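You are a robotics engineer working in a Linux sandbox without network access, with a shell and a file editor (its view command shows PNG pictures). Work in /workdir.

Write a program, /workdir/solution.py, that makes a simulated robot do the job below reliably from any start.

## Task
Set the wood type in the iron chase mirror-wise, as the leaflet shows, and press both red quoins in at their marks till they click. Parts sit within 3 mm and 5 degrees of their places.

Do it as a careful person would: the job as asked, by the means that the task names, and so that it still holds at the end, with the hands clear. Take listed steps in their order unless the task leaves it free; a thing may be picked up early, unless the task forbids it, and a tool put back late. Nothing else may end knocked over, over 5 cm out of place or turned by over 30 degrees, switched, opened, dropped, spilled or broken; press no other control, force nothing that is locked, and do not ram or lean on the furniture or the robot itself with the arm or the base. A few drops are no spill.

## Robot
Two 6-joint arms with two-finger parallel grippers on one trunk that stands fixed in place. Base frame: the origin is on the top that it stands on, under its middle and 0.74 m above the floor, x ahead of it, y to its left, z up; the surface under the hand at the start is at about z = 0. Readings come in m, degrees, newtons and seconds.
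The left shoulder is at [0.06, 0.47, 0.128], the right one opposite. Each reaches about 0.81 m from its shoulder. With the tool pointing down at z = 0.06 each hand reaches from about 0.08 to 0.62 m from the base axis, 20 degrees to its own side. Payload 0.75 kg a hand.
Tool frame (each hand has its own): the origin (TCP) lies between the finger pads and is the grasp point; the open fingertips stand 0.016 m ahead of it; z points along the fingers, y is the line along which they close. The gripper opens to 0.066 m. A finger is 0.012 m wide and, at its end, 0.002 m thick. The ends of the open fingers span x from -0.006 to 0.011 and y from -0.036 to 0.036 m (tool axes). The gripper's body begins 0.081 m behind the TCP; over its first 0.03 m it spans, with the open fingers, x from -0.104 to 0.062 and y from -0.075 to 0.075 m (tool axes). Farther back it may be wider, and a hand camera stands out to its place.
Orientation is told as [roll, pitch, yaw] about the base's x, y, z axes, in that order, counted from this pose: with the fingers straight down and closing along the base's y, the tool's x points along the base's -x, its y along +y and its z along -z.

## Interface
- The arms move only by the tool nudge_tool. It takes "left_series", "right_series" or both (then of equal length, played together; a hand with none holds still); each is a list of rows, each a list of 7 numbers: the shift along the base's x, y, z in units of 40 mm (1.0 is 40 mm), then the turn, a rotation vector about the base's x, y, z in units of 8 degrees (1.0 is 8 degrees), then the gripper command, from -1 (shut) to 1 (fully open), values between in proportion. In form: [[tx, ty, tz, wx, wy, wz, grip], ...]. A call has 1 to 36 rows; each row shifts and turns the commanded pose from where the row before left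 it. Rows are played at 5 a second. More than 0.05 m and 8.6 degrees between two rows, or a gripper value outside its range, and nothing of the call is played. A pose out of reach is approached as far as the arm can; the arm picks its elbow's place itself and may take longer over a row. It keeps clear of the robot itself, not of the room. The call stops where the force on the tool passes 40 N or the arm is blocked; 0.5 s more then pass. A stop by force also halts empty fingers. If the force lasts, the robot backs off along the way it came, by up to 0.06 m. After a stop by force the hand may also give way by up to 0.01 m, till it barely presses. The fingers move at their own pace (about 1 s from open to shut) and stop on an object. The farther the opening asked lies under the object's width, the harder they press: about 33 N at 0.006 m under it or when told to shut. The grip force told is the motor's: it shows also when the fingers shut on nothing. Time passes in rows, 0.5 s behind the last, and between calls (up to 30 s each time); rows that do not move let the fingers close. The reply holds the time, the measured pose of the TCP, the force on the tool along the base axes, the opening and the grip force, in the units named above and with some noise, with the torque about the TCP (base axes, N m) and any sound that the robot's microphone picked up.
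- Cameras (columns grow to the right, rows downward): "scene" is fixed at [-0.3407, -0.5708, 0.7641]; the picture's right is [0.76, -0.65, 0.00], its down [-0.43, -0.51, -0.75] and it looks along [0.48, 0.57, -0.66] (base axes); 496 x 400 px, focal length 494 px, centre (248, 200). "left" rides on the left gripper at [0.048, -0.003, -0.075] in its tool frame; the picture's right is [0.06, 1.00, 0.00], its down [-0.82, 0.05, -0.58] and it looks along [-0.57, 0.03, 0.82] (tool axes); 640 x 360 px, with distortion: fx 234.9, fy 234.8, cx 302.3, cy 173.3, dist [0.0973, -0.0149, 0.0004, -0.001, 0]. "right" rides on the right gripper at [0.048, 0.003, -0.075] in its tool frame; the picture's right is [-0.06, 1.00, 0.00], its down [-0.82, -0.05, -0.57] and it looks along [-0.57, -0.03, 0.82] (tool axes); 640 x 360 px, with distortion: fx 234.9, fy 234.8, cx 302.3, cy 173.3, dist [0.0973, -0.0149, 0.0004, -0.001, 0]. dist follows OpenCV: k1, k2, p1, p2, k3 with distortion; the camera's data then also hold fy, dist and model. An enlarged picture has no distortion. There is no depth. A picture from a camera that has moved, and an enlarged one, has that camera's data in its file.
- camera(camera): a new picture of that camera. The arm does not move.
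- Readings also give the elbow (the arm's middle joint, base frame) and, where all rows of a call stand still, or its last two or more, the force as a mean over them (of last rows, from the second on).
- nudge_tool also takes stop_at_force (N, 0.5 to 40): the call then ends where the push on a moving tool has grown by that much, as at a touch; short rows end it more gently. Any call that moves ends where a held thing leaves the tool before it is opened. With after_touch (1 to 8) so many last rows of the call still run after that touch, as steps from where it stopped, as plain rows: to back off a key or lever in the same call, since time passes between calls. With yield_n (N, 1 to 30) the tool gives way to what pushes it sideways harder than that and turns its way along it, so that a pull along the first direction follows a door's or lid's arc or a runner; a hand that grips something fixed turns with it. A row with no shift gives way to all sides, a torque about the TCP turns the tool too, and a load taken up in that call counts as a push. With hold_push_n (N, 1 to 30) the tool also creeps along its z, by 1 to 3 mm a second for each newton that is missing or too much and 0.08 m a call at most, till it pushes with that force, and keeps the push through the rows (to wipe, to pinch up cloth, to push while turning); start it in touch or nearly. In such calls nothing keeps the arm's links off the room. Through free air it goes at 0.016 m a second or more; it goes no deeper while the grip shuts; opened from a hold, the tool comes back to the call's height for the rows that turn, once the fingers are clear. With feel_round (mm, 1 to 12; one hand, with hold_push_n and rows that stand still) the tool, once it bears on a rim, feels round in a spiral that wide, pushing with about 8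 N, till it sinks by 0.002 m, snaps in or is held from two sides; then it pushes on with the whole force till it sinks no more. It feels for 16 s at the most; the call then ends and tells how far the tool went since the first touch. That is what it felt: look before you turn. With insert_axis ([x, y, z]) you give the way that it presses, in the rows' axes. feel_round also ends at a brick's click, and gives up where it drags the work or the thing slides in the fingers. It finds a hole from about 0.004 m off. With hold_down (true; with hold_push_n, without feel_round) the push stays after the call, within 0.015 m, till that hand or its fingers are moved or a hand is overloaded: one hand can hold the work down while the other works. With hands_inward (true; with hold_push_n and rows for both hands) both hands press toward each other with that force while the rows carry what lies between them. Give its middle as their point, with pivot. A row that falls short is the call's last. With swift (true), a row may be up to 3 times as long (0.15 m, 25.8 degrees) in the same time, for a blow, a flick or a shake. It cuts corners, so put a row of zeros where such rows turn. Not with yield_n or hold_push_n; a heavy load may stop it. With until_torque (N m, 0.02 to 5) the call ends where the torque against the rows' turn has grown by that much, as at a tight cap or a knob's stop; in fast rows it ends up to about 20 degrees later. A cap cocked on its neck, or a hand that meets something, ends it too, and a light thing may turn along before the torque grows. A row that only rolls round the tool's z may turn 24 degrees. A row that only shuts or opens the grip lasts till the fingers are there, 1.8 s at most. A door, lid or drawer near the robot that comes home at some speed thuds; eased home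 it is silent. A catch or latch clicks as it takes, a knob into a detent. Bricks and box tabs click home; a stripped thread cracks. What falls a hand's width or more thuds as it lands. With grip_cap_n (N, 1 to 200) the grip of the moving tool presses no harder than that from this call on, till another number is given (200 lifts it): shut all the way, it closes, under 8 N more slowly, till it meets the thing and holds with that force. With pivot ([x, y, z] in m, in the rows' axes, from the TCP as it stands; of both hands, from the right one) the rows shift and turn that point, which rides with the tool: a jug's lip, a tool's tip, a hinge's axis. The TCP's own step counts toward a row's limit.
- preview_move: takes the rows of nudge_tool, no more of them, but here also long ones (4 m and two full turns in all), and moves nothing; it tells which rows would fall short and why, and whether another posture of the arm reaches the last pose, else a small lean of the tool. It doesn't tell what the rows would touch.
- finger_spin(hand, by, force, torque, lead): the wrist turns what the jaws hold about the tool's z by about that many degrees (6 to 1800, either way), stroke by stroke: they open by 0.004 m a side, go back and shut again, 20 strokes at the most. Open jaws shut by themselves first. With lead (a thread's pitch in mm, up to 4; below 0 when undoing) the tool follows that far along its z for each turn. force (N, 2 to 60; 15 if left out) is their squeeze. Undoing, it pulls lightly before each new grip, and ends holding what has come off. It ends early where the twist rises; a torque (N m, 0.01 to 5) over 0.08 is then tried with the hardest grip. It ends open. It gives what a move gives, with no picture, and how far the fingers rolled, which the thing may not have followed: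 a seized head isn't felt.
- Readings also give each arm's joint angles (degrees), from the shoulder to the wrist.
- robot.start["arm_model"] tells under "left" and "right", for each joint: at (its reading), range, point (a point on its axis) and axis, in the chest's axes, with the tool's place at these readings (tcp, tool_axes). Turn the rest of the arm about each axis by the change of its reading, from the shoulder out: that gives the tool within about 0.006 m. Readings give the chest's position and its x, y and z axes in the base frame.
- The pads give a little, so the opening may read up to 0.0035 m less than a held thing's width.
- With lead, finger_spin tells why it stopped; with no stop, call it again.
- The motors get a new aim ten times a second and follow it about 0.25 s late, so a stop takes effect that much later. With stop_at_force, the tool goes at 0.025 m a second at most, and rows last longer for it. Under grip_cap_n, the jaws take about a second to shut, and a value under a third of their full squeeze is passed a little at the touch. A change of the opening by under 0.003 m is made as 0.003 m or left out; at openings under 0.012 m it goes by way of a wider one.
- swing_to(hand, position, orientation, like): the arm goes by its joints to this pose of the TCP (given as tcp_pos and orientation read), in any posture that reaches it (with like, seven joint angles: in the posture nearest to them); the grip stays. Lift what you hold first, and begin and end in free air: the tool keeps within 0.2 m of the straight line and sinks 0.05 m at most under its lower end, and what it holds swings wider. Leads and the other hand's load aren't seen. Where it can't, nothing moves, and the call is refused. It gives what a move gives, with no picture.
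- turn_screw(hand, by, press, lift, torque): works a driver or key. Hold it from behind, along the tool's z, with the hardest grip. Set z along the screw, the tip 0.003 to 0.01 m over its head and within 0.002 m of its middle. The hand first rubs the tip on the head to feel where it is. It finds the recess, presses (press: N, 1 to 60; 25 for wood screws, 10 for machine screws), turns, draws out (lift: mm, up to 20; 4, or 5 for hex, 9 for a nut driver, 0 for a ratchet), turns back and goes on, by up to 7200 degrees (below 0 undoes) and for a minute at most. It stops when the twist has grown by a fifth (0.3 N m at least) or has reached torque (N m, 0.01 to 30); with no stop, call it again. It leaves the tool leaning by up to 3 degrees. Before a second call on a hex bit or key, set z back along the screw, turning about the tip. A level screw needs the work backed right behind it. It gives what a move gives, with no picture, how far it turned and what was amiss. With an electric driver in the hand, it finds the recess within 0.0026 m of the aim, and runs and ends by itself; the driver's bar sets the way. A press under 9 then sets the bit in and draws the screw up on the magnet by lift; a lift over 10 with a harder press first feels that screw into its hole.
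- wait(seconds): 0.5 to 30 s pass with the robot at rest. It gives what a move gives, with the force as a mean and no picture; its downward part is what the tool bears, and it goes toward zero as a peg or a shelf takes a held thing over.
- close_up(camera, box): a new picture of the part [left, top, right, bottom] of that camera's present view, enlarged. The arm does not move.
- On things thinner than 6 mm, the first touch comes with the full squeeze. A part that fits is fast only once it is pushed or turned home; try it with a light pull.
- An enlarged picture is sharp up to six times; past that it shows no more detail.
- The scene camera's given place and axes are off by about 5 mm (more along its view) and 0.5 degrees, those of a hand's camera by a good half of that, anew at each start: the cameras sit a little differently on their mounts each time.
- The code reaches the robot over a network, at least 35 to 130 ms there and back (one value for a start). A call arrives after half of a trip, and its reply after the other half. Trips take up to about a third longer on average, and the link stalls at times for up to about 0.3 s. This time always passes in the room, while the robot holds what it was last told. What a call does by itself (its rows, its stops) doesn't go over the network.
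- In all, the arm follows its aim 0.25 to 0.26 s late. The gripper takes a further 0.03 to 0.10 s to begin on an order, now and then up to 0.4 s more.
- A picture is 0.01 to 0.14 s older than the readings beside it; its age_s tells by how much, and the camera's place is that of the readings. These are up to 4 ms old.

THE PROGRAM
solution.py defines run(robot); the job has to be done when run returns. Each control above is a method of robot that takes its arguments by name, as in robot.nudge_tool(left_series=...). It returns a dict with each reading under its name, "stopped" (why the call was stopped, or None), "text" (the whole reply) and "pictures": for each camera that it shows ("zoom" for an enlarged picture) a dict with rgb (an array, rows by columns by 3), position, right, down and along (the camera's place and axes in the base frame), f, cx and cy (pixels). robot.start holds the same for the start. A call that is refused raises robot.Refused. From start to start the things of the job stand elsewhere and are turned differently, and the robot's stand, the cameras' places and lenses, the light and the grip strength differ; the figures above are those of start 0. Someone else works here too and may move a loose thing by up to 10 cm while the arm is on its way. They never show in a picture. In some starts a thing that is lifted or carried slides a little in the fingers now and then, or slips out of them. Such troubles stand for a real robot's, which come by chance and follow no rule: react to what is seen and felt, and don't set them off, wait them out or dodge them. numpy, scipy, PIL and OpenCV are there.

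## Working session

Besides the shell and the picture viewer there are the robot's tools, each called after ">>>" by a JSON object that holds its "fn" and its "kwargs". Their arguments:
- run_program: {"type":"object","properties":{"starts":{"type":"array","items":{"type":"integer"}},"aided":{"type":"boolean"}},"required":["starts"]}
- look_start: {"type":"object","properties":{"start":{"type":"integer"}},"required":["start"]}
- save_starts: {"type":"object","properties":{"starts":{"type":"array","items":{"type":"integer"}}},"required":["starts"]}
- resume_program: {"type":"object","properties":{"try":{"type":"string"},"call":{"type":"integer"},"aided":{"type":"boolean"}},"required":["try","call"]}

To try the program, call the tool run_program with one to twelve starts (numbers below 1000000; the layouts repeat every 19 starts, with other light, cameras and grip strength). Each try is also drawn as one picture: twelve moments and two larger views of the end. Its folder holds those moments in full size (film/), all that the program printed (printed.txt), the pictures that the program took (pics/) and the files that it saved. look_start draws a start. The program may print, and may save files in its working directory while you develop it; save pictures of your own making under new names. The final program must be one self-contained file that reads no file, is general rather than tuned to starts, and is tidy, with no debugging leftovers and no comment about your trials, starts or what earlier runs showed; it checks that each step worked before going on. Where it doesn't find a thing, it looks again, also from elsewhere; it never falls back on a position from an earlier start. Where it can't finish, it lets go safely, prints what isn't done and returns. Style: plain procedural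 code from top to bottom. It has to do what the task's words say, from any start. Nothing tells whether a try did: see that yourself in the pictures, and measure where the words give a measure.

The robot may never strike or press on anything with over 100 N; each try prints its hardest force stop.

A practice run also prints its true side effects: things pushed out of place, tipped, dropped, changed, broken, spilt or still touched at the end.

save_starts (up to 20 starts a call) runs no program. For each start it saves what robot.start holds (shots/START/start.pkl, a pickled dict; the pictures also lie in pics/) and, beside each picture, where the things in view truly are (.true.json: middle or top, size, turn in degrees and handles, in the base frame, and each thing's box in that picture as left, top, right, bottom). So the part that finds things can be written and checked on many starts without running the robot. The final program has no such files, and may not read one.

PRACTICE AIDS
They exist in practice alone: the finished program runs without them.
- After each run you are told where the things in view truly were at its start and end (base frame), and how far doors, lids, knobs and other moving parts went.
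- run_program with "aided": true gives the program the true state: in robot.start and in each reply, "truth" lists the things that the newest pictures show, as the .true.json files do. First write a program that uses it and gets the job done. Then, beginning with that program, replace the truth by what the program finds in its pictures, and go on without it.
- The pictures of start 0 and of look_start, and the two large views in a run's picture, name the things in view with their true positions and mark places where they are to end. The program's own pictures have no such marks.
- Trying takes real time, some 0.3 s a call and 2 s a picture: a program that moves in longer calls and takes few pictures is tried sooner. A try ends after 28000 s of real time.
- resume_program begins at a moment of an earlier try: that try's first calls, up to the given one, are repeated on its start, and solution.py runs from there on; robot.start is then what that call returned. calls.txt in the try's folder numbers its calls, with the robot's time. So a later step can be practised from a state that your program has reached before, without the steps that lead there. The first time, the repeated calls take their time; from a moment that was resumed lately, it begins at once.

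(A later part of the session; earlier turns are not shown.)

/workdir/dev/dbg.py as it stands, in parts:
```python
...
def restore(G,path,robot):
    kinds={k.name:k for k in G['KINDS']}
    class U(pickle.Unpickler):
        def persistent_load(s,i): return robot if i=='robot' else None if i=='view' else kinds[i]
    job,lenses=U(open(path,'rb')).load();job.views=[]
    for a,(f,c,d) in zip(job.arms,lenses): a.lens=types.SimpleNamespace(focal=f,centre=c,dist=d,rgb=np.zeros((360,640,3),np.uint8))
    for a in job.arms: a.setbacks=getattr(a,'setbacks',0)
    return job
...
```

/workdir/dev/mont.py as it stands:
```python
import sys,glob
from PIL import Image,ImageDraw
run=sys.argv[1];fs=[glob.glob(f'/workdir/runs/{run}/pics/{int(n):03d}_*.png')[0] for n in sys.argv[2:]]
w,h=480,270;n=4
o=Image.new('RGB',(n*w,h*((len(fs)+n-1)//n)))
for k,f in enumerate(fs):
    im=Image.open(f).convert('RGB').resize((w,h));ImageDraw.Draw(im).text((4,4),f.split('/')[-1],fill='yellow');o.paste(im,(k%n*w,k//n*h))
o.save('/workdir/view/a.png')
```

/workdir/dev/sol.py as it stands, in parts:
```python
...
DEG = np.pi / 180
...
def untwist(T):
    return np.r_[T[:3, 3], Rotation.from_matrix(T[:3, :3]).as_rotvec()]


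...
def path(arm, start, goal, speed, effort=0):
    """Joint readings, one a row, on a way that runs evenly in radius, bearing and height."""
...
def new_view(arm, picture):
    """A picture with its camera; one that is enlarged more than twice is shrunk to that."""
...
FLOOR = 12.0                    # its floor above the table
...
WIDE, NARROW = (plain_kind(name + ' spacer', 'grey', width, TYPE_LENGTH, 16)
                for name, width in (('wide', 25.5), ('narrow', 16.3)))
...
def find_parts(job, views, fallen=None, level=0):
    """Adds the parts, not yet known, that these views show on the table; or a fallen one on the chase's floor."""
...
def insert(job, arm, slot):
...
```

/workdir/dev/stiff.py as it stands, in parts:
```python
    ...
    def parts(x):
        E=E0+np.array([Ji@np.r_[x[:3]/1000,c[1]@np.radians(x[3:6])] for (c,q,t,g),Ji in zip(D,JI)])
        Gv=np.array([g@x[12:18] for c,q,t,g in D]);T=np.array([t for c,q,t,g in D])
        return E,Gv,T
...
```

View /workdir/view/a.png

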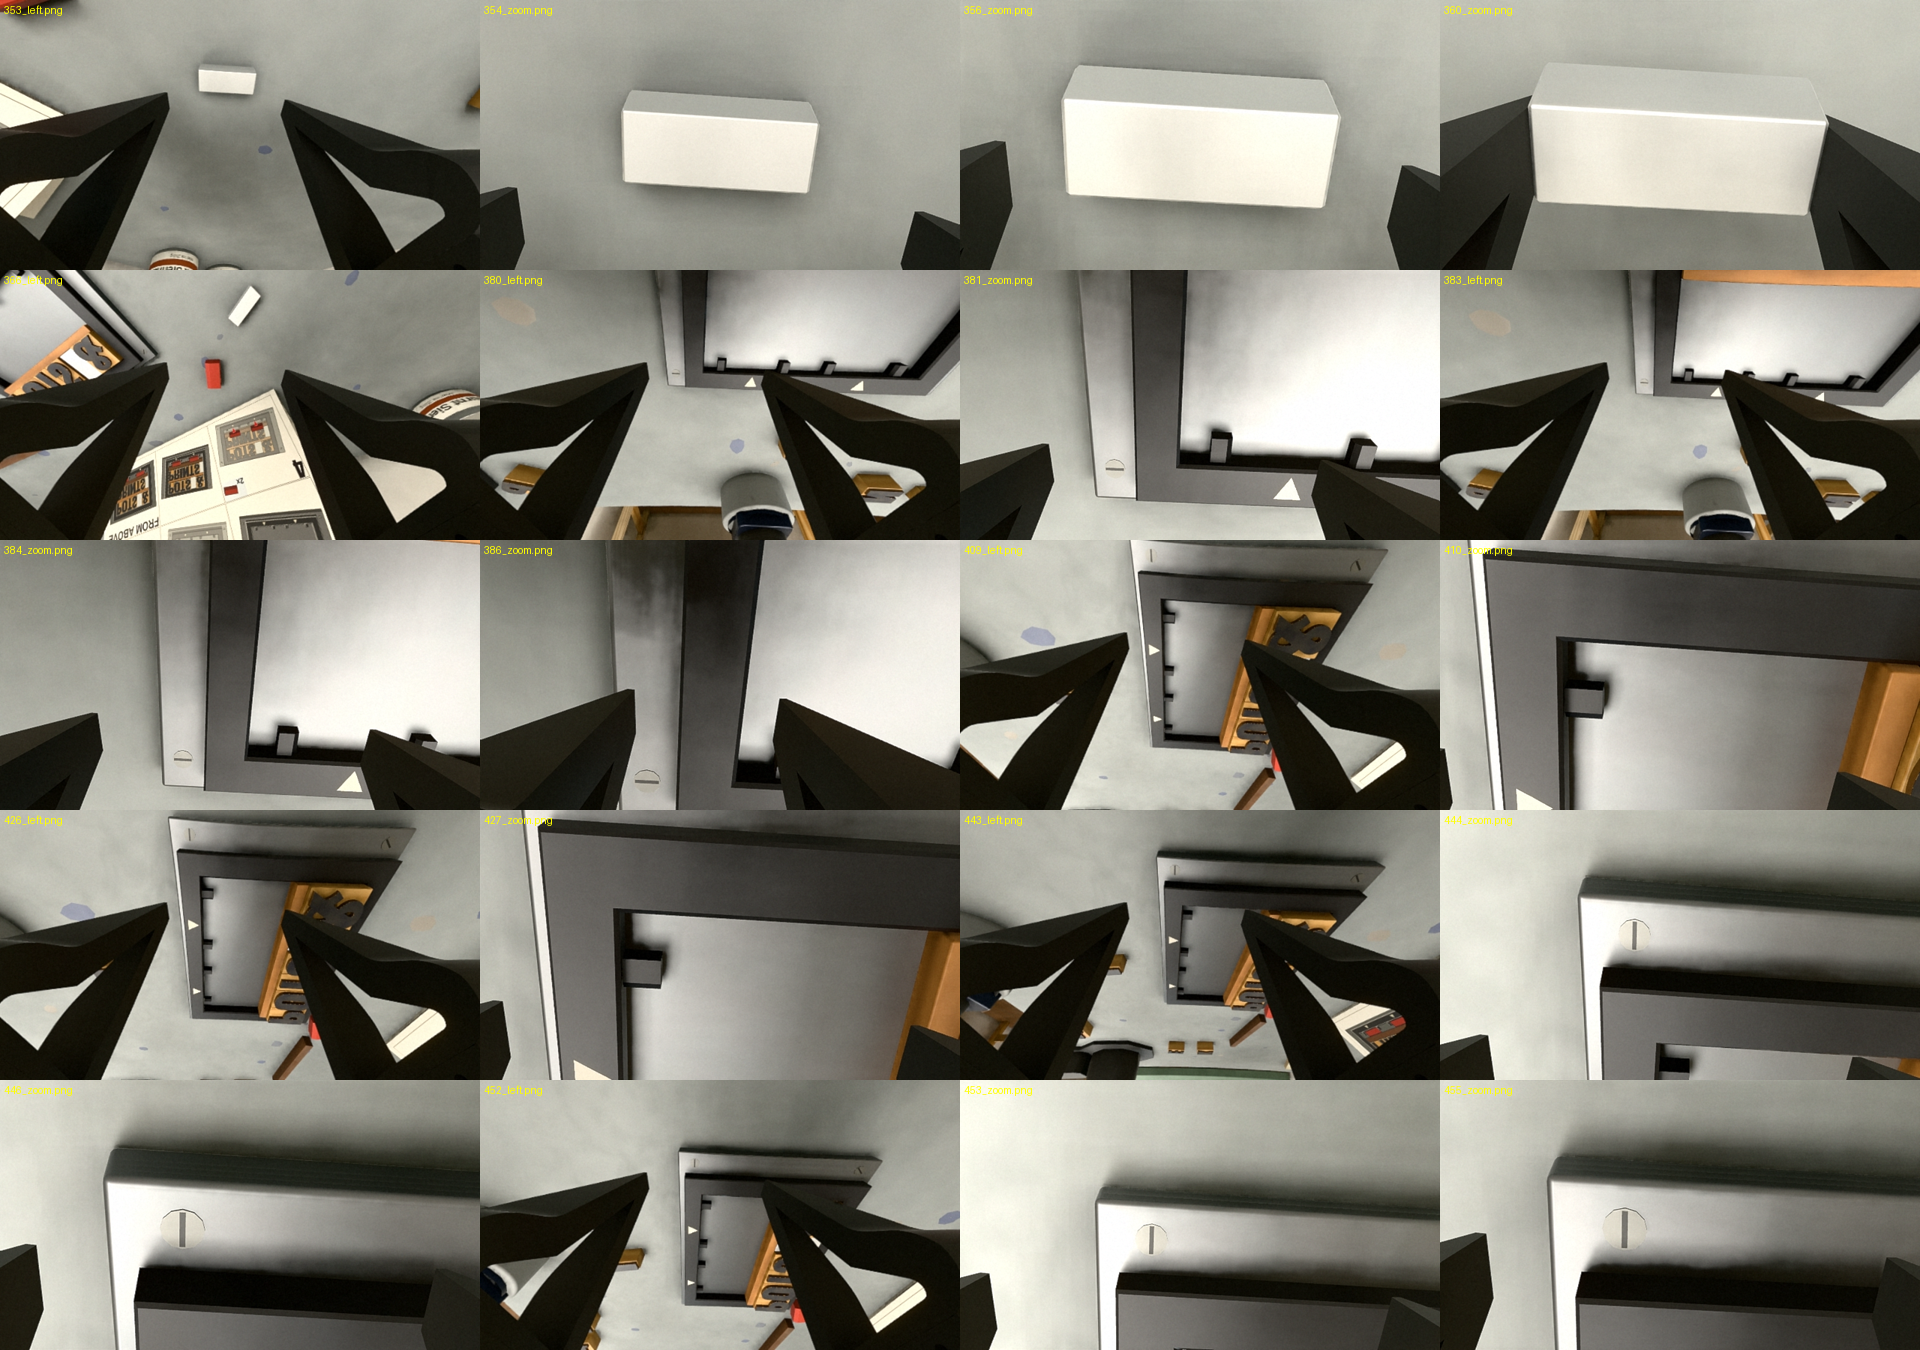

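```bash
cd /workdir && cat src/e_parts.py && dev/build.sh dev/t4.py
```

```text
# ---------------------------------------------------------------- the parts

# Each letter's block width, then the loops of its raised face as seen from above, in tenths of a mm.
LETTERS = {
    '&': (35.7, '94 181 48 199 18 201 -12 199 -42 192 -60 184 -80 169 -98 139 -101 119 -100 99 -94 80 -78 55 '
                '-33 19 -62 -31 -87 -4 -118 19 -164 -29 -143 -46 -125 -63 -102 -100 -159 -197 -47 -198 -33 -177 '
                '-13 -189 15 -199 40 -202 70 -201 99 -194 134 -173 158 -136 165 -87 162 -57 150 -24 136 -3 117 14 '
                '91 31 122 89 128 118 121 152 110 169',
          '53 -34 62 -61 64 -96 61 -121 55 -134 38 -143 23 -144 5 -134 -2 -123',
          '10 145 22 138 23 127 16 103 0 75 -12 91 -16 106 -16 121 -12 136 0 145'),
    'E': (22.4, '98 200 98 -200 -98 -200 -98 -123 2 -123 2 -31 -88 -31 -88 46 2 46 2 122 -93 122 -93 200'),
    'I': (13.8, '55 200 55 -200 -55 -200 -55 200'),
    'K': (33.5, '153 200 153 -200 37 -200 37 -13 -28 -200 -153 -200 -74 18 -140 200 -20 200 37 43 37 200'),
    'N': (32.4, '-148 201 -30 201 -30 10 23 201 148 201 148 -201 30 -201 30 -3 -28 -201 -148 -201'),
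    'O': (30.9, '0 201 -42 199 -71 191 -99 178 -114 166 -127 150 -138 122 -141 87 -141 -87 -138 -122 -127 -150 '
                '-114 -166 -99 -178 -71 -191 -42 -199 0 -201 42 -199 71 -191 99 -178 114 -166 127 -150 138 -122 '
                '141 -87 141 87 138 122 127 150 114 166 99 178 71 191 42 199',
          '0 128 14 125 22 117 26 105 26 -105 22 -117 14 -125 0 -128 -14 -125 -22 -117 -26 -105 -26 105 -22 117 '
          '-14 125'),
    'P': (27.9, '125 201 125 -201 23 -201 23 -42 -35 -42 -60 -37 -83 -28 -102 -12 -116 14 -124 48 -126 83 -121 123 '
                '-113 147 -101 169 -82 185 -59 195 -20 201',
          '23 127 23 31 -3 33 -16 40 -20 49 -23 74 -21 104 -15 118 -8 124'),
    'R': (29.5, '134 201 134 -201 23 -201 23 -18 -1 -20 -11 -23 -18 -37 -18 -201 -125 -201 -125 -38 -121 -23 '
                '-110 -5 -91 9 -110 24 -120 35 -128 53 -133 93 -130 123 -125 148 -117 166 -108 178 -91 190 -63 199 '
                '-38 201',
          '23 126 23 53 -9 54 -17 59 -24 73 -25 98 -21 118 -12 126'),
    'S': (26.3, '20 201 -15 200 -40 197 -76 181 -88 171 -101 150 -110 126 -114 84 -17 84 -17 113 -8 125 1 128 11 127 '
                '20 123 25 114 23 99 13 83 -68 16 -93 -9 -109 -34 -116 -58 -118 -83 -114 -118 -102 -156 -75 -185 '
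                '-52 -195 -33 -200 17 -200 52 -194 75 -184 100 -160 112 -133 116 -113 117 -50 23 -50 22 -106 18 -120 '
                '10 -126 -5 -128 -14 -125 -23 -108 -22 -88 -13 -59 8 -37 85 26 108 58 116 87 116 117 104 155 95 167 '
                '77 184 45 197'),
    'T': (24.8, '-110 201 110 201 110 124 50 124 50 -201 -50 -201 -50 124 -110 124')}
BEVEL, TYPE_LENGTH, SHOULDER, TYPE_HEIGHT = 0.6, 42.0, 20.0, 23.0


def new_kind(name, colour, size, solids, marks, half_turns, bevel=BEVEL):
    """A kind of part; it looks the same after a half turn about each of the given axes."""
    half = np.array(size) / 2
    middle = shift(z=half[2])
    outline = rect(-half[0], half[0], -half[1], half[1])
    return new_model(solids, marks, bevel, colour == 'grey', name=name, colour=colour, size=np.array(size),
                     long=size[0] > 60, middle=middle, box=prism(outline, 0, size[2])[0],
                     corners=np.array([(x, y, z) for x, y in outline for z in (0, size[2])]),
                     turns=[np.eye(4)] + [middle @ turn(axis * np.pi) @ inv(middle) for axis in half_turns])


def plain_kind(name, colour, width, length, height):
    solid, edges = prism(rect(-width / 2, width / 2, -length / 2, length / 2), 0, height)
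    return new_kind(name, colour, (width, length, height), [solid], marks_on(np.concatenate(edges), 1), (Z, X, Y),
                    0.28 if colour == 'grey' else BEVEL)


def letter_kind(letter):
    width, *loops = LETTERS[letter]
    loops = [np.array(loop.split(), float).reshape(-1, 2) / 10 for loop in loops]
    face = np.concatenate([prism(loop, 0, TYPE_HEIGHT + BEVEL)[1][0] for loop in loops])
    face[:, 2] = Z
    hull = cv2.approxPolyDP(cv2.convexHull(loops[0].astype(np.float32)), 0.3, True)[:, 0]
    body = plain_kind(letter, 'wood', width, TYPE_LENGTH, SHOULDER)
    return new_kind('letter ' + letter, 'wood', (width, TYPE_LENGTH, TYPE_HEIGHT),
                    body.solids + [prism(hull, SHOULDER, TYPE_HEIGHT)[0]], np.r_[body.marks, marks_on(face, 1)],
                    [Z] * (letter in 'IO'))


def quoin_kind():
    profile = [(-6.4, 0), (6.4, 0), (8, 6), (8, 21), (7, 22), (-7, 22), (-8, 21), (-8, 6)]
    solid, edges = prism(profile, -22, 22, turn(X * np.pi / 2))
    return new_kind('quoin', 'red', (16, 44, 22), [solid], marks_on(np.concatenate(edges), 1), [Z], 0)


TYPE = {letter: letter_kind(letter) for letter in LETTERS}
WIDE, NARROW = (plain_kind(name + ' spacer', 'grey', width, TYPE_LENGTH, 16)
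                for name, width in (('wide', 25.5), ('narrow', 16.3)))
THIN, THICK = (plain_kind(name + ' reglet', 'wood', 171.8, width, 16)
               for name, width in (('thin', 8.4), ('thick', 12.6)))
QUOIN = quoin_kind()
KINDS = [*TYPE.values(), WIDE, NARROW, THIN, THICK, QUOIN]

# The rows of the forme from left to right, as the leaflet shows them from above.
FIRST_ROW = [TYPE['&'], WIDE, *(TYPE[letter] for letter in 'STOP')]
SECOND_ROW = [NARROW, *(TYPE[letter] for letter in 'STNIRP')]


def middle_of(kind, pose):
    return (pose @ kind.middle)[:3, 3]


def grounded(kind, pose, level=0):
    """The pose moved up or down till the part touches this level."""
    return shift(z=level - apply(pose, kind.corners)[:, 2].min()) @ pose


def ways_to_lie(kind, tumbled):
    """The part standing on the origin: upright, and on those other faces that come into question."""
    turns = [0 * Y] + [Y * np.pi / 2] * (tumbled or kind is QUOIN)
    if tumbled:
        turns += [X * np.pi / 2] + [Y * np.pi] * (len(kind.turns) < 4)
        turns += [-Y * np.pi / 2, -X * np.pi / 2] * (len(kind.turns) < 2)
    return [grounded(kind, turn(vector) @ inv(kind.middle)) for vector in turns]


def looseness(kind, pose, level, height, tilt, yaw):
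    """How far a part's pose may be off, told in the base's axes about the part's middle."""
    return carried(inv(pose) @ shift(*middle_of(kind, pose)), sigmas(level, level, height, tilt, tilt, yaw))


def fit_part(view, kind, guess, spread, others=(), reach=3.0):
    """Fits a part, seeking its edges up to reach (mm) from where they are guessed."""
    scale = view.focal[0] / np.linalg.norm(middle_of(kind, guess) - view.camera[:3, 3])
    found = fit(view, kind, guess, spread, np.geomspace(max(4, reach * scale), max(2, 0.6 * scale), 4).round(), others)
    found.kind = kind
    return found


# ---------------------------------------------------------------- what else stands on the table

def column(radius, low, high, T):
    angles = np.arange(8) * np.pi / 4
    return prism(np.c_[np.cos(angles), np.sin(angles)] * radius * 1.05, low, high, T)[0]


def leaflet_model():
    sheet = turn(Y * 30 * DEG) @ turn(-Y * np.pi / 2) @ turn(-Z * np.pi / 2)
    edges = np.concatenate([prism(outline, -1, 0, sheet)[1][0] for outline in (
        rect(-210, 210, 0, 297), [(-196, 26), (-83, 13), (-74, 87), (-185, 99)],
        [(-61, 38), (54, 26), (61, 100), (-53, 112)], rect(73, 196, 22, 106))])
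    tent = prism([(0, 0), (297, 0), (148, 257)], -222, 222, turn(X * np.pi / 2))[0]
    return new_model([], marks_on(edges, 4), tent=tent)


LEAFLET = leaflet_model()
TRUNK = [column(43, 0, 50, np.eye(4)), column(24, 0, 500, shift(z=24) @ turn(-Y * 14 * DEG))] + [
    column(radius, 0, height, shift(60, y)) for y in (470, -470) for radius, height in ((96, 22), (62, 170))]


def grown(solids, margin):
    return [solid + (0, 0, 0, margin) for solid in solids]


def find_leaflet(job):
    """Seeks the leaflet behind the chase; where the views do not agree on it, all that ground is kept clear."""
    def support(pose):
        return sum(merit(fit(view, LEAFLET, pose, sigmas(3, 3, 1.5, 0.3, 0.5, 0.7), (6, 4, 2))) for view in views)

    guess = upright(job.chase[0, 3] + 240, job.chase[1, 3] / 2, 0, 0)
    views = sorted(job.views, key=lambda view: -len(visible_marks(view, LEAFLET, guess)))[:10]
    best = max((search(view, LEAFLET, guess, sigmas(16, 50, 1.5, 0.2, 0.5, 6), 8).pose for view in views), key=support)
    job.leaflet = (moved(best, LEAFLET.tent) if support(best) > 100
                   else prism(rect(-10, 300, -300, 300), 0, 260, guess)[0])


def solids_of(parts):
    return [moved(part.pose, part.kind.box) for part in parts]


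def part_points(kind):
    x, y = (np.linspace(-size / 2, size / 2, int(size / 12) + 2) for size in kind.size[:2])
    return np.stack(np.meshgrid(x, y, (0, kind.size[2])), -1).reshape(-1, 3)


def overlap(part, other):
    """Whether two parts would take up the same room."""
    return any((apply(inv(b.pose) @ a.pose, a.kind.middle[:3, 3] + (part_points(a.kind) - a.kind.middle[:3, 3])
                      * (1 - 6 / a.kind.size)) @ b.kind.box[:, :3].T < b.kind.box[:, 3]).all(1).any()
               for a, b in ((part, other), (other, part)))


def fixtures(job):
    return TRUNK + [job.leaflet] + [moved(job.chase, solid) for solid in CHASE.solids]


# ---------------------------------------------------------------- finding the parts

PLANE = 12          # the height at which pictures are laid flat, above what the parts lie on
WHITE = np.log(255 + 8)         # where glare makes the ground nearly this light, a spacer can be but little lighter


def bare(view, points, solids):
    """Which of these points the view shows with none of the solids before or behind them."""
    eye = view.camera[:3, 3]
    return ~hidden(eye + (points - eye) * (eye[2] / (eye[2] - points[:, 2:])), eye, solids)


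def patches(view, known, level):
    """What a view shows on this level that is neither bare ground nor one of the known solids."""
    eye = view.camera[:3, 3]
    box = (max(eye[0] - 260, -34), min(eye[0] + 260, 620), max(eye[1] - 260, -620), min(eye[1] + 260, 620))
    image, seen = from_above(view, box, level + PLANE, 1)
    if seen.sum() < 5000:
        return []
    inner = cv2.erode(seen.astype(np.uint8), np.ones((9, 9))) > 0
    image = np.log(image + 8)
    usual = np.median(image[seen], axis=0)
    image -= usual
    light = image.mean(2)
    warmth = image[..., 0] - image[..., 2]
    ground = cv2.medianBlur(np.clip(np.where(seen, light, 0) * 100 + 128, 0, 255).astype(np.uint8), 71) / 100 - 1.28
    lighter = light > ground + np.clip((WHITE - usual.mean() - ground) / 2, 0.025, 0.12)
    masks = {'warm': seen & (warmth > 0.26) & (light > -1.7),
             'grey': cv2.erode(np.uint8(seen & lighter & (abs(warmth) < 0.13)), np.ones((7, 7))) > 0}
    result = []
    for colour, mask in masks.items():
        points = np.c_[box[0] + columns, box[2] + rows, np.full(len(rows), level + PLANE)]
        free = bare(view, points, known)
        mask[rows[~free], columns[~free]] = False
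        count, labels = cv2.connectedComponents(cv2.dilate(mask.astype(np.uint8), np.ones((9, 9))))
        for label in range(1, count):
            own = free & (labels[rows, columns] == label)
            if own.sum() < 60 or np.ptp(points[own], axis=0).max() > (100 if colour == 'grey' else 260):
                continue
            red, green, blue = image[rows[own], columns[own]].mean(0)
            hue = colour if colour == 'grey' else 'red' if red + blue > 2 * green + 0.35 else 'wood'
            cut = (~inner[labels == label]).mean()
            result.append(Record(view=view, points=points[own], size=own.sum(), colour=hue,
                                 rank=np.hypot(*(points[own].mean(0) - eye)[:2]) + 150 * (cut > 0) + 400 * cut
                                 + 1000 * (colour == 'grey')))
    return result


def match(view, kinds, points, level, fallen, others):
    """Fits of those kinds and poses of a part, lying on this level, that suit the picture round the given points.

    The fallen kind may lie on any of its faces.
    """
    eye, middle = view.camera[:3, 3], np.round(points.mean(0))
    spots = cv2.convexHull(np.round((points - middle)[:, :2] / 2).clip(-99, 99).astype(np.int32) + 100)
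    spots = 2 * (np.argwhere(cv2.fillConvexPoly(np.zeros((200, 200), np.uint8), spots, 1))[:, ::-1] - 100)
    size = abs(spots).max() + 110
    image, seen = from_above(view, (middle[0] - size, middle[0] + size, middle[1] - size, middle[1] + size),
                             level + PLANE, 1)
    maps = np.where(seen, edge_maps(image, 2.5) - 0.4, 0)
    guesses = []
    for kind in kinds:
        sparse = Record(**{**vars(kind), 'marks': kind.marks[::3]})
        for rest in ways_to_lie(kind, kind is fallen):
            tries = []
            for yaw in np.arange(0, 2 * np.pi, 6 / kind.size.max()):
                T = upright(middle[0], middle[1], level, yaw) @ rest
                marks = visible_marks(view, sparse, T)
                ends = apply(T, np.stack([marks[:, 0], marks[:, 0] + marks[:, 1]])) - eye
                flat = (eye + ends * (level + PLANE - eye[2]) / ends[..., 2:] - middle)[..., :2]
                u, v = (np.round(flat[0]).astype(int) + spots[:, None] + size).clip(0, 2 * size - 1).transpose(2, 0, 1)
                scores = maps[direction_index((flat[1] - flat[0])[:, ::-1] * (1, -1)), v, u].sum(1)
                tries.append((scores.max(), yaw, shift(*spots[scores.argmax()]) @ T))
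            _, yaw, _ = best = max(tries, key=lambda one: one[0])
            reverse = max((one for one in tries if np.cos(one[1] - yaw) < 0), key=lambda one: one[0])
            guesses += [(score, kind, T) for score, _, T in (best, reverse)]
    guesses.sort(key=lambda guess: -guess[0])
    return sorted((fit_part(view, kind, T, looseness(kind, T, 2.5, 2, 0.5, 4), others)
                   for rank, (_, kind, T) in enumerate(guesses) if rank < 10 or kind is fallen), key=merit)


def convincing(view, found):
    """Whether a fit lies on enough edges and, for a spacer, on a light grey face."""
    if found.share < 0.55 or found.hits < 1.2 * found.kind.size[:2].sum():
        return False
    if found.kind.colour != 'grey':
        return True
    middle = middle_of(found.kind, found.pose)
    face, table = (np.log(np.median(image[seen], axis=0) + 8) if seen.any() else np.zeros(3) for image, seen in (
        from_above(view, (middle[0] - half, middle[0] + half, middle[1] - half, middle[1] + half),
                   apply(found.pose, found.kind.corners)[:, 2].max(), half / 12) for half in (6, 60)))
    return (face - table).mean() > np.clip((WHITE - table.mean()) / 3, 0.015, 0.05) and np.ptp(face - table) < 0.13


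def new_part(kind, pose, total, rivals):
    """A loose part that has yet to be seen from close by, with the merit of its fits and that of other kinds."""
    return Record(kind=kind, pose=pose, merit=total, rivals=rivals, sure=False, barred=False, slot=None)


def recognise(job, views, points, kinds, level, fallen):
    """The part that best explains what several views show at one spot, or None."""
    others = solids_of(job.parts)
    best, rivals = Record(merit=0), {}
    for guess in [found for view in views for found in match(view, kinds, points, level, fallen, others)[-4:]]:
        kind, pose = guess.kind, grounded(guess.kind, guess.pose, level)
        fits = [fit_part(view, kind, pose, looseness(kind, pose, 2.5, 1.5, 0.5, 2), others, 4) for view in views]
        total = sum(map(merit, fits))
        rivals[kind.name] = max(total, rivals.get(kind.name, total))
        good = [found for view, found in zip(views, fits) if convincing(view, found)]
        if good and total > best.merit:
            part = new_part(kind, grounded(kind, good[0].pose, level), total, rivals)
            best = best if any(overlap(part, other) for other in job.parts) else part
    return best if best.merit > 0 else None


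def find_parts(job, views, fallen=None, level=0):
    """Adds the parts, not yet known, that these views show on the table; or a fallen one on the chase's floor."""
    known = [moved(job.chase, solid) for solid in SURROUNDS] if level else grown(fixtures(job), 9)
    waiting = sorted((patch for view in views for patch in patches(view, known, level)
                      if not level or patch.colour == fallen.colour), key=lambda patch: patch.rank)
    while True:
        for patch in waiting:
            patch.points = patch.points[bare(patch.view, patch.points, grown(solids_of(job.parts), 7))]
        waiting = [patch for patch in waiting if len(patch.points) >= np.clip(0.25 * patch.size, 60, 300)]
        if not waiting:
            return
        first = waiting[0]
        alike = [first] + [patch for patch in waiting[1:] if patch.colour == first.colour
                           and np.linalg.norm(patch.points - first.points.mean(0), axis=1).min() < 14][:2]
        points = np.concatenate([patch.points for patch in alike])
        long = np.ptp(points, axis=0).max() > 60
        kinds = [kind for kind in KINDS if kind.colour == first.colour and (long or not kind.long)]
        part = recognise(job, [patch.view for patch in alike], points, [fallen] if level else kinds, level, fallen)
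        if part:
            job.parts.append(part)
        else:
            for patch in alike[:2]:
                patch.points = patch.points[:0]


# ---------------------------------------------------------------- finding a part that lies on other things

def relief(job, middle, size):
    """How high the chase and the known parts stand, on a grid of 2 mm that reaches this far round the middle."""
    solids = stacked(solids_of(job.parts) + [moved(job.chase, solid) for solid in CHASE.solids])
    grid = np.stack(np.meshgrid(*[np.arange(-size, size + 1, 2)] * 2, 0, indexing='ij'), -1) + middle
    heights = [(z + 1) * (clearance(grid.reshape(-1, 3) + (z + 0.5) * Z, solids) < 0) for z in range(40)]
    return np.max(heights, axis=0).reshape(grid.shape[:2])


def perches(kind, rest, yaw, spots, heights):
    """How a part, lying on this face and turned so, would rest on each spot of a relief, maybe aslant."""
    half = np.ptp(apply(rest, kind.corners), axis=0)[:2] / 2
    feet = np.stack(np.meshgrid(*[np.linspace(-h, h, int(h / 3) + 2) for h in half], 0), -1).reshape(-1, 3)
    cells = np.round((spots[:, None] + apply(turn(Z * yaw), feet))[..., :2] / 2).astype(int) + len(heights) // 2
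    below, slants = heights[cells[..., 0], cells[..., 1]].astype(np.float32), np.zeros((len(spots), 3))
    for k in np.argsort(-half):
        slopes = np.linspace(-1, 1, 15) * min(0.7, 21 / half[k])
        slope = slopes[(below[:, None] - np.float32(slopes[:, None] * feet[:, k])).max(2).argmin(1)]
        below -= slope[:, None] * feet[:, k]
        slants += np.arcsin(slope)[:, None] * np.cross(turn(Z * yaw)[:3, k], Z)
    moves = np.tile(np.eye(4), (len(spots), 1, 1))
    moves[:, :3, :3], moves[:, :3, 3] = Rotation.from_rotvec(slants).as_matrix(), spots + below.max(1)[:, None] * Z
    return moves @ turn(Z * yaw) @ rest


def likely_perches(job, views, kind, spot, reach=48):
    """The resting poses round a spot whose edges the views show best."""
    middle = spot * (1, 1, 0)
    heights = relief(job, middle, 2 * int((reach + np.linalg.norm(kind.size) / 2) / 2 + 2))
    spots = np.stack(np.meshgrid(*[np.arange(-reach, reach + 1, 3)] * 2, 0), -1).reshape(-1, 3)
    maps = [np.pad(np.where(view.covered, 0, edge_maps(view.rgb, 2.5) - 0.4), ((0, 0), (1, 1), (1, 1)))
            for view in views]
    sparse = Record(**{**vars(kind), 'marks': kind.marks[::len(kind.marks) // 130]})
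    guesses = []
    for rest in ways_to_lie(kind, True):
        for yaw in np.arange(0, np.pi if kind.long else 2 * np.pi, 6 / kind.size.max()):
            poses = shift(*middle) @ perches(kind, rest, yaw, spots, heights)
            scores, usual = np.zeros(len(spots)), upright(*middle + FLOOR * Z, yaw) @ rest
            for view, edges in zip(views, maps):
                marks = visible_marks(view, sparse, usual)
                local = inv(view.camera) @ poses
                pixels = project(view, marks[:, 0] @ local[:, :3, :3].transpose(0, 2, 1) + local[:, None, :3, 3]) + 1.5
                u, v = pixels.clip(0, np.array(edges.shape[:0:-1]) - 1).astype(int).transpose(2, 0, 1)
                scores += edges[direction_index(across(view, usual, marks)[1]), v, u].sum(1)
            guesses.append((scores.max(), poses[scores.argmax()]))
    return [pose for _, pose in sorted(guesses, key=lambda guess: -guess[0])[:15]]


def coloured(view, found):
    """Whether the picture shows some warm colour within a fit; for a spacer, whether it shows none."""
    kind, image = found.kind, np.log(view.rgb + 8.0)
    core = apply(found.pose @ kind.middle, (part_points(kind) - kind.middle[:3, 3]) * 0.7)
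    u, v = project(view, apply(inv(view.camera), core[in_sight(view, core)])).astype(int).T
    warm = (image[v, u] - np.median(image, axis=(0, 1))) @ (1, 0, -1) > 0.26
    return (warm.sum() > 0.2 * len(warm)) != (kind.colour == 'grey')


def find_perched(job, views, kind, spot):
    """Adds a part that has fallen near this spot, if the views agree on it; it may lean or lie on other things."""
    others, best = solids_of(job.parts) + fixtures(job), Record(merit=0)
    for pose in likely_perches(job, views, kind, spot):
        for loose in (2.5, 1.5, 0.7):
            fits = [fit_part(view, kind, pose, looseness(kind, pose, 1, 1, 1.5, 1.5) * loose, others) for view in views]
            pose = pose @ twist(np.average([untwist(inv(pose) @ found.pose) for found in fits], axis=0,
                                           weights=[max(merit(found), 1) for found in fits]))
        part = new_part(kind, pose, sum(map(merit, fits)), {})
        share = sum(found.hits for found in fits) / (sum(found.count for found in fits) + 1)
        witnesses = sum(convincing(view, found) and coloured(view, found) for view, found in zip(views, fits))
        trace('perch %.0f %.2f %d' % (part.merit, share, witnesses), pose)
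        if (part.merit > best.merit and share > 0.55 and witnesses > 1
                and not any(overlap(part, other) for other in job.parts)):
            best = part
    if best.merit:
        job.parts.append(best)
```

>>> {"fn": "run_program", "kwargs": {"starts": [7014]}}

```text
start 7014: the program ran to its end; ended at 1389 s after 736 calls; force stops 0; side effects: none; picture: runs/060_start7014/film.png
truly, at the start (base frame, m): letter p block middle [0.402, 0.0, 0.012], turned -167.0 degrees; letter o block middle [0.256, -0.187, 0.012], turned 82.0 degrees; letter t block middle [0.029, -0.251, 0.012], turned 1.0 degrees; letter s block middle [0.258, 0.451, 0.012], turned -44.0 degrees; wide spacer middle [0.34, 0.256, 0.008], turned 25.0 degrees; ampersand block middle [0.467, -0.056, 0.012], turned 140.0 degrees; thin reglet middle [0.169, 0.196, 0.008], turned -144.0 degrees; letter p block middle [0.043, 0.31, 0.012], turned -30.0 degrees; letter r block middle [0.526, -0.254, 0.012], turned -118.0 degrees; letter i block middle [0.132, -0.018, 0.012], turned 99.0 degrees; letter n block middle [0.046, -0.161, 0.012], turned -178.0 degrees; letter t block middle [0.345, 0.19, 0.012], turned 0.0 degrees; letter s block middle [0.299, -0.292, 0.012], turned 43.0 degrees; narrow spacer middle [0.397, 0.294, 0.008], turned -141.0 degrees; thick reglet middle [0.383, -0.261, 0.008], turned 84.0 degrees; wedge quoin middle [0.438, 0.173, 0.008], turned 149.0 degrees
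truly, at the end (base frame, m): letter p block middle [0.325, -0.072, 0.024], turned -90.0 degrees; letter o block middle [0.325, -0.042, 0.024], turned 90.0 degrees; letter t block middle [0.274, 0.031, 0.024], turned -90.0 degrees; letter s block middle [0.274, 0.057, 0.024], turned -90.0 degrees; wide spacer middle [0.325, 0.037, 0.02], turned 90.0 degrees; ampersand block middle [0.325, 0.068, 0.024], turned -90.0 degrees; thin reglet middle [0.3, 0.0, 0.02], turned -90.0 degrees; letter p block middle [0.274, -0.072, 0.024], turned -90.0 degrees; letter r block middle [0.274, -0.043, 0.024], turned -90.0 degrees; letter i block middle [0.274, -0.021, 0.024], turned 90.0 degrees; letter n block middle [0.274, 0.002, 0.024], turned -90.0 degrees; letter t block middle [0.325, -0.014, 0.024], turned -90.0 degrees; letter s block middle [0.325, 0.011, 0.024], turned -90.0 degrees; narrow spacer middle [0.274, 0.078, 0.02], turned -90.0 degrees; thick reglet middle [0.247, 0.0, 0.02], turned 90.0 degrees; wedge quoin middle [0.232, 0.045, 0.023], turned 90.0 degrees
[143] Trouble: the wide spacer is not where it was
[736] The forme is set, and both quoins have clicked home.
```

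```bash
cd /workdir && ls runs/059_start7014/pics | sed -n '1,6p'; cat runs/059_start7014/pics/366_left.json; echo; grep -n 'narrow spacer' runs/060_start7014/dbg.txt | head; ls runs/060_start7014/jobs | tr '\n' ' '; cat dev/t13.py; cat dev/t12.py; cat dev/drop.json; ls dev | tr '\n' ' '; python3 dev/mont.py 059_start7014 366 368 372 374 376 378 395 397 400 402 404 407
```

```text
000_left.json
000_left.png
000_right.json
000_right.png
000_scene.json
000_scene.png
{"position": [0.3406, 0.2585, 0.263], "right": [0.5508, 0.8344, -0.0196], "down": [0.6907, -0.4426, 0.5718], "along": [0.4685, -0.3285, -0.8201], "f": 234.9, "cx": 302.3, "cy": 173.3, "fy": 234.8, "dist": [0.0973, -0.0149, 0.0004, -0.001, 0], "model": "radial", "age_s": 0.042}
2:[112] [('T', 30, -250), ('E', 230, -384), ('quoin', 384, -136), ('O', 257, -184), ('K', 307, -386), ('S', 258, 453), ('N', 45, -157), ('quoin', 433, 166), ('T', 346, 192), ('P', 44, 311), ('thick reglet', 383, -262), ('&', 467, -56), ('S', 298, -293), ('I', 133, -15), ('R', 526, -256), ('P', 401, 2), ('thin reglet', 170, 198), ('narrow spacer', 398, 295), ('wide spacer', 342, 258)]
15:[143]     identify narrow spacer share 0.00 n 141 strain 0.0 | 332.5 251.8 -0.0 0.0 0.0 106.5
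96:[322] narrow spacer 398.3 295.3 0.1 0.1 -0.3 -140.8 left cost 0.0 grip 0.0 0.0 7.5 0.0 0.0 180.0  t 666
97:[326]     identify narrow spacer share 0.97 n 190 strain 0.5 | 396.8 296.0 -0.7 0.3 -0.4 -140.7
98:[328]     second narrow spacer share 0.94 n 190 strain 0.1 | 397.1 296.0 -0.7 0.3 -0.4 -140.6
99:[332]     grip narrow spacer share 0.92 n 141 strain 0.4 | moved 0.8 0.0 0.2 0.0 -0.4 0.1 | grip 1.2 0.0 7.4 -0.5 -0.0 179.9 w 41.2
100:[334]     grip narrow spacer share 0.88 n 141 strain 0.1 | moved 0.1 0.0 0.1 -0.0 0.5 0.0 | grip 1.2 0.1 7.3 0.3 0.0 179.8 w 41.2
106:[345]     place narrow spacer share 0.92 n 128 strain 0.3 | -21.8 78.5 0.1 -0.1 -0.1 -89.8
187:[563]     place narrow spacer share 0.95 n 122 strain 0.4 | -11.0 78.3 0.1 0.0 -0.0 -89.6
261:[734]     place narrow spacer share 0.94 n 73 strain 0.3 | -10.9 78.3 0.1 0.1 -0.1 -89.9
0112.pkl 0139.pkl 0144.pkl 0179.pkl 0203.pkl 0232.pkl 0257.pkl 0285.pkl 0310.pkl 0319.pkl 0322.pkl 0345.pkl 0368.pkl 0396.pkl 0420.pkl 0444.pkl 0469.pkl 0496.pkl 0521.pkl 0561.pkl 0563.pkl 0591.pkl 0600.pkl 0602.pkl 0620.pkl 0645.pkl 0664.pkl 0701.pkl 0728.pkl 

import sys; sys.path.insert(0,'/workdir/dev')
import hooks, dbg, json
CFG=json.load(open('/workdir/dev/drop.json'))
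def after_resume(job):
    for _ in range(CFG['steps']):
        try:
            recover(job)
            if not next_step(job): break
        except Trouble: pass
dbg.attach(globals(), resume=lambda robot: CFG['job'])


import sys; sys.path.insert(0,'/workdir/dev')
import hooks, dbg
_insert=insert;_S=Record(rng=None)
def insert(job,arm,slot):
    slots=[s for st in job.stages for s in st.slots];k=[s is slot for s in slots].index(True)
    if _S.rng is None:
        _S.rng=np.random.default_rng(int(abs(job.chase[0,3])*1000));_S.todo=set(_S.rng.choice(len(slots),4,replace=False).tolist())
    if k in _S.todo:
        _S.todo.remove(k);part=arm.load.part
        for _ in range(50):
            x,y,yaw,h=_S.rng.uniform((-85,-100,-45,32),(70,100,45,45))
            hand=job.chase@shift(x,y,h)@turn(Z*yaw*DEG)@shift(*-slot.home[:3,3])@slot.home@arm.load.grip
            if awkwardness(arm,hand)<2: break
        travel(job,arm,hand);set_jaws(arm,66);part.pose,arm.load=arm.hand@inv(arm.load.grip),None
        move(arm,shift(z=25)@arm.hand,60);lose(job,part)
        raise Trouble('DROP %s at %.0f %.0f %.0f'%(slot.kind.name,x,y,yaw))
    _insert(job,arm,slot)
dbg.attach(globals())
{"job":"/workdir/runs/054_start6049/jobs/0645.pkl","steps":5}
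__pycache__ an1.py an2.py an3.py an4.py b5.pkl b6.pkl band.py band2.py build.sh bundle.py bundle2.py c1.py c2.py c3.py c4.py c5.py c6.py cases.py chasefit.py cov.py cov2.py cov3.py cs.py d14.py dbg.py dn.py drop.json e1.py e30.py e31.py e32.py e33.py e34.py ends.py f1.pkl f1.py f2.pkl f2.py f3.py f4.py f5.py f6.py f7.py finger.py finger2.py fits5.pkl g1.pkl g1.py g2.pkl g2.py g3.pkl g3.py g4.py grid.py hooks.py j13.pkl kinfit.py l1.py lf.py lg.sh lib0.py m1.py masks.pkl mf.py mont.py ok.py old13.py p1.py p2.py p3.py pic.py r1.py r10.py r11.py r12.py r13.py r14.py r15.py r16.py r17.py r18.py r19.py r2.py r20.py r21.py r22.py r23.py r24.py r25.py r26.py r27.py r28.py r29.py r3.py r30.py r31.py r32.py r33.py r4.py r5.py r6.py r7.py r8.py r9.py rd.py reg.pkl reg2.pkl sol.py st1.py st2.py st3.py st4.py stiff.py sub.py sv.py t1.py t10.py t11.py t12.py t13.py t14.py t15.py t2.py t3.py t4.py t5.py t6.py t7.py t8.py t9.py track.py vis.py 
```

View /workdir/view/a.png

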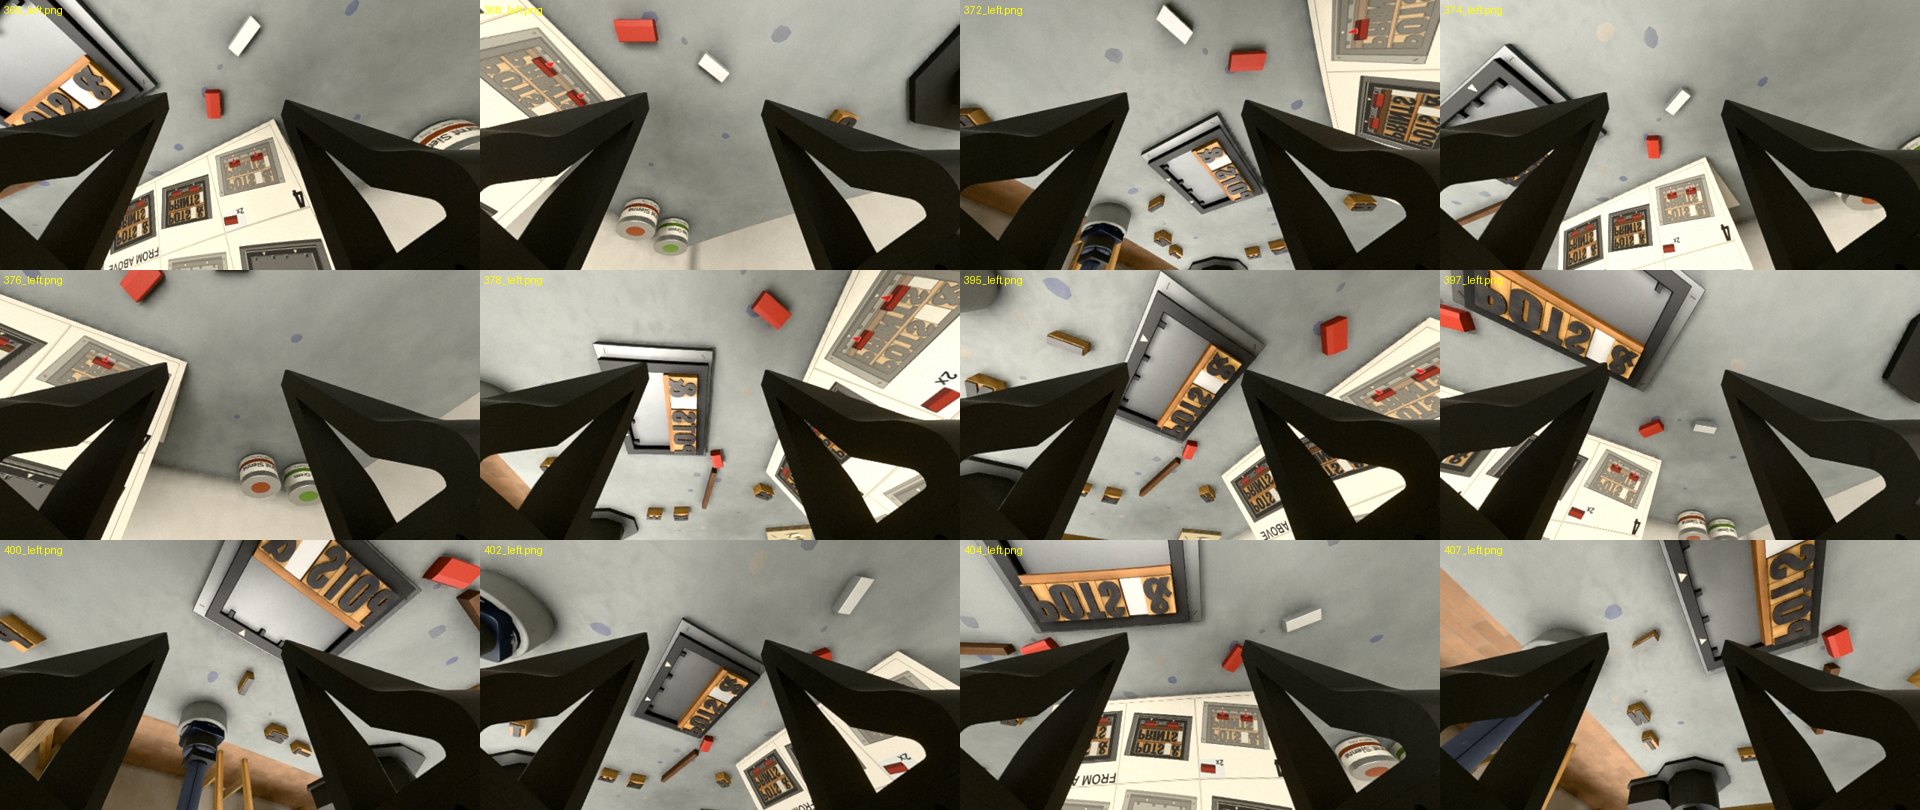

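```bash
cd /workdir && cat > dev/r40.py <<'E'
import sys,json,glob,types,time;sys.path.insert(0,'/workdir/dev')
import numpy as np,cv2,hooks,dbg
import sol;from sol import *
G=vars(sol)
for k in ('note','trace','tell'): G[k]=lambda *a,**k:None
def six(T): return ' '.join('%.1f'%v for v in untwist(T)/(1,1,1,DEG,DEG,DEG))
def pic(run,n):
    f=glob.glob(f'/workdir/runs/{run}/pics/{n:03d}_*.png')[0]
    p=json.load(open(f[:-3]+'json'));p['rgb']=cv2.imread(f)[:,:,::-1].copy();return p
def load():
    job=dbg.restore(G,'/workdir/runs/060_start7014/jobs/0322.pkl',None)
    job.parts=[p for p in job.parts if p.kind is not NARROW];job.arms[0].width=66
    return job
if __name__=='__main__':
    job=load();arm=job.arms[0]
    for ns in ((366,368,372,374,376,378),(395,397,400,402,404,407),(412,414,417,420,422,424),(429,431,434,437,439,441)):
        job=load();arm=job.arms[0]
        views=[new_view(arm,pic('059_start7014',n)) for n in ns]
        for level in (0,FLOOR):
            n=len(job.parts);find_parts(job,views,NARROW,level)
            print(ns[0],level,[(p.kind.name,six(p.pose),round(p.merit)) for p in job.parts[n:]])
E
python3 dev/r40.py
```

```text
366 0 [('narrow spacer', '381.7 260.6 0.1 0.5 0.1 -160.0', 217)]
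366 12.0 [('narrow spacer', '244.6 94.3 20.2 69.8 69.0 -69.9', 17)]
395 0 [('narrow spacer', '382.6 260.7 0.1 0.3 0.2 -160.2', 205)]
395 12.0 [('narrow spacer', '249.0 80.9 12.1 -0.4 0.4 89.6', 40)]
412 0 [('narrow spacer', '382.7 260.4 0.1 0.5 0.1 -160.7', 203)]
412 12.0 [('narrow spacer', '244.7 80.1 12.1 -0.4 -0.4 -90.3', 59)]
429 0 [('narrow spacer', '382.9 260.8 0.0 0.5 0.1 -160.7', 200)]
429 12.0 []
```

```bash
cd /workdir && cat dev/cases.py; grep -l 'DROP.*spacer' runs/*/printed.txt | tr '\n' ' '; echo; grep -lE 'spacer has slipped|perch' runs/*/dbg.txt | tr '\n' ' '; du -sh runs; df -h /workdir | tail -1; ls runs/*/log.pkl | wc -l
```

```text
"""cases.py RUN: replays an old run with its own code and stores what each noted fit saw."""
import sys,pickle,numpy as np,cv2,re
sys.path.insert(0,'/workdir/dev');import hooks,dbg
run=sys.argv[1]
src=open(f'/workdir/runs/{run}/solution.py').read().split('import sys; sys.path')[0]
G={};exec(src,G);st=dbg.attach(G,True)
out=[]
def note(what,part,found,view,extra=None):
    job=st.job
    others=G['in_the_way'](job,part) if what in('identify','second','place') else G['solids_of'](job.parts) if what=='chase' else []
    out.append(dict(what=what,n=st.robot.n,kind=found.kind.name if hasattr(found,'kind') else '',pose=found.pose,share=found.share,camera=view.camera,hand=view.hand,mount=view.arm.mount,width=view.arm.width,others=others,arm=view.arm.name))
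G['note']=note;G['trace']=G['tell']=G['print']=lambda *a:None
try: G['run'](hooks.Replay(run))
except hooks.End as e: print(e)
pickle.dump(out,open(f'/workdir/runs/{run}/cases.pkl','wb'));print(len(out))
runs/043_start4102/printed.txt runs/043_start4103/printed.txt runs/043_start4104/printed.txt runs/043_start4106/printed.txt runs/044_start4104/printed.txt runs/044_start4105/printed.txt runs/044_start4111/printed.txt 
runs/040_start4054/dbg.txt runs/041_start4054/dbg.txt runs/042_start4054/dbg.txt runs/043_start4101/dbg.txt runs/043_start4102/dbg.txt runs/043_start4103/dbg.txt runs/043_start4104/dbg.txt runs/043_start4105/dbg.txt runs/043_start4106/dbg.txt runs/044_start4104/dbg.txt runs/044_start4105/dbg.txt runs/044_start4107/dbg.txt runs/044_start4108/dbg.txt runs/044_start4109/dbg.txt runs/044_start4110/dbg.txt runs/044_start4111/dbg.txt runs/044_start4112/dbg.txt runs/045_start4107/dbg.txt 28G	runs
/dev/vda        252G   31G   51G  38% /
211
```

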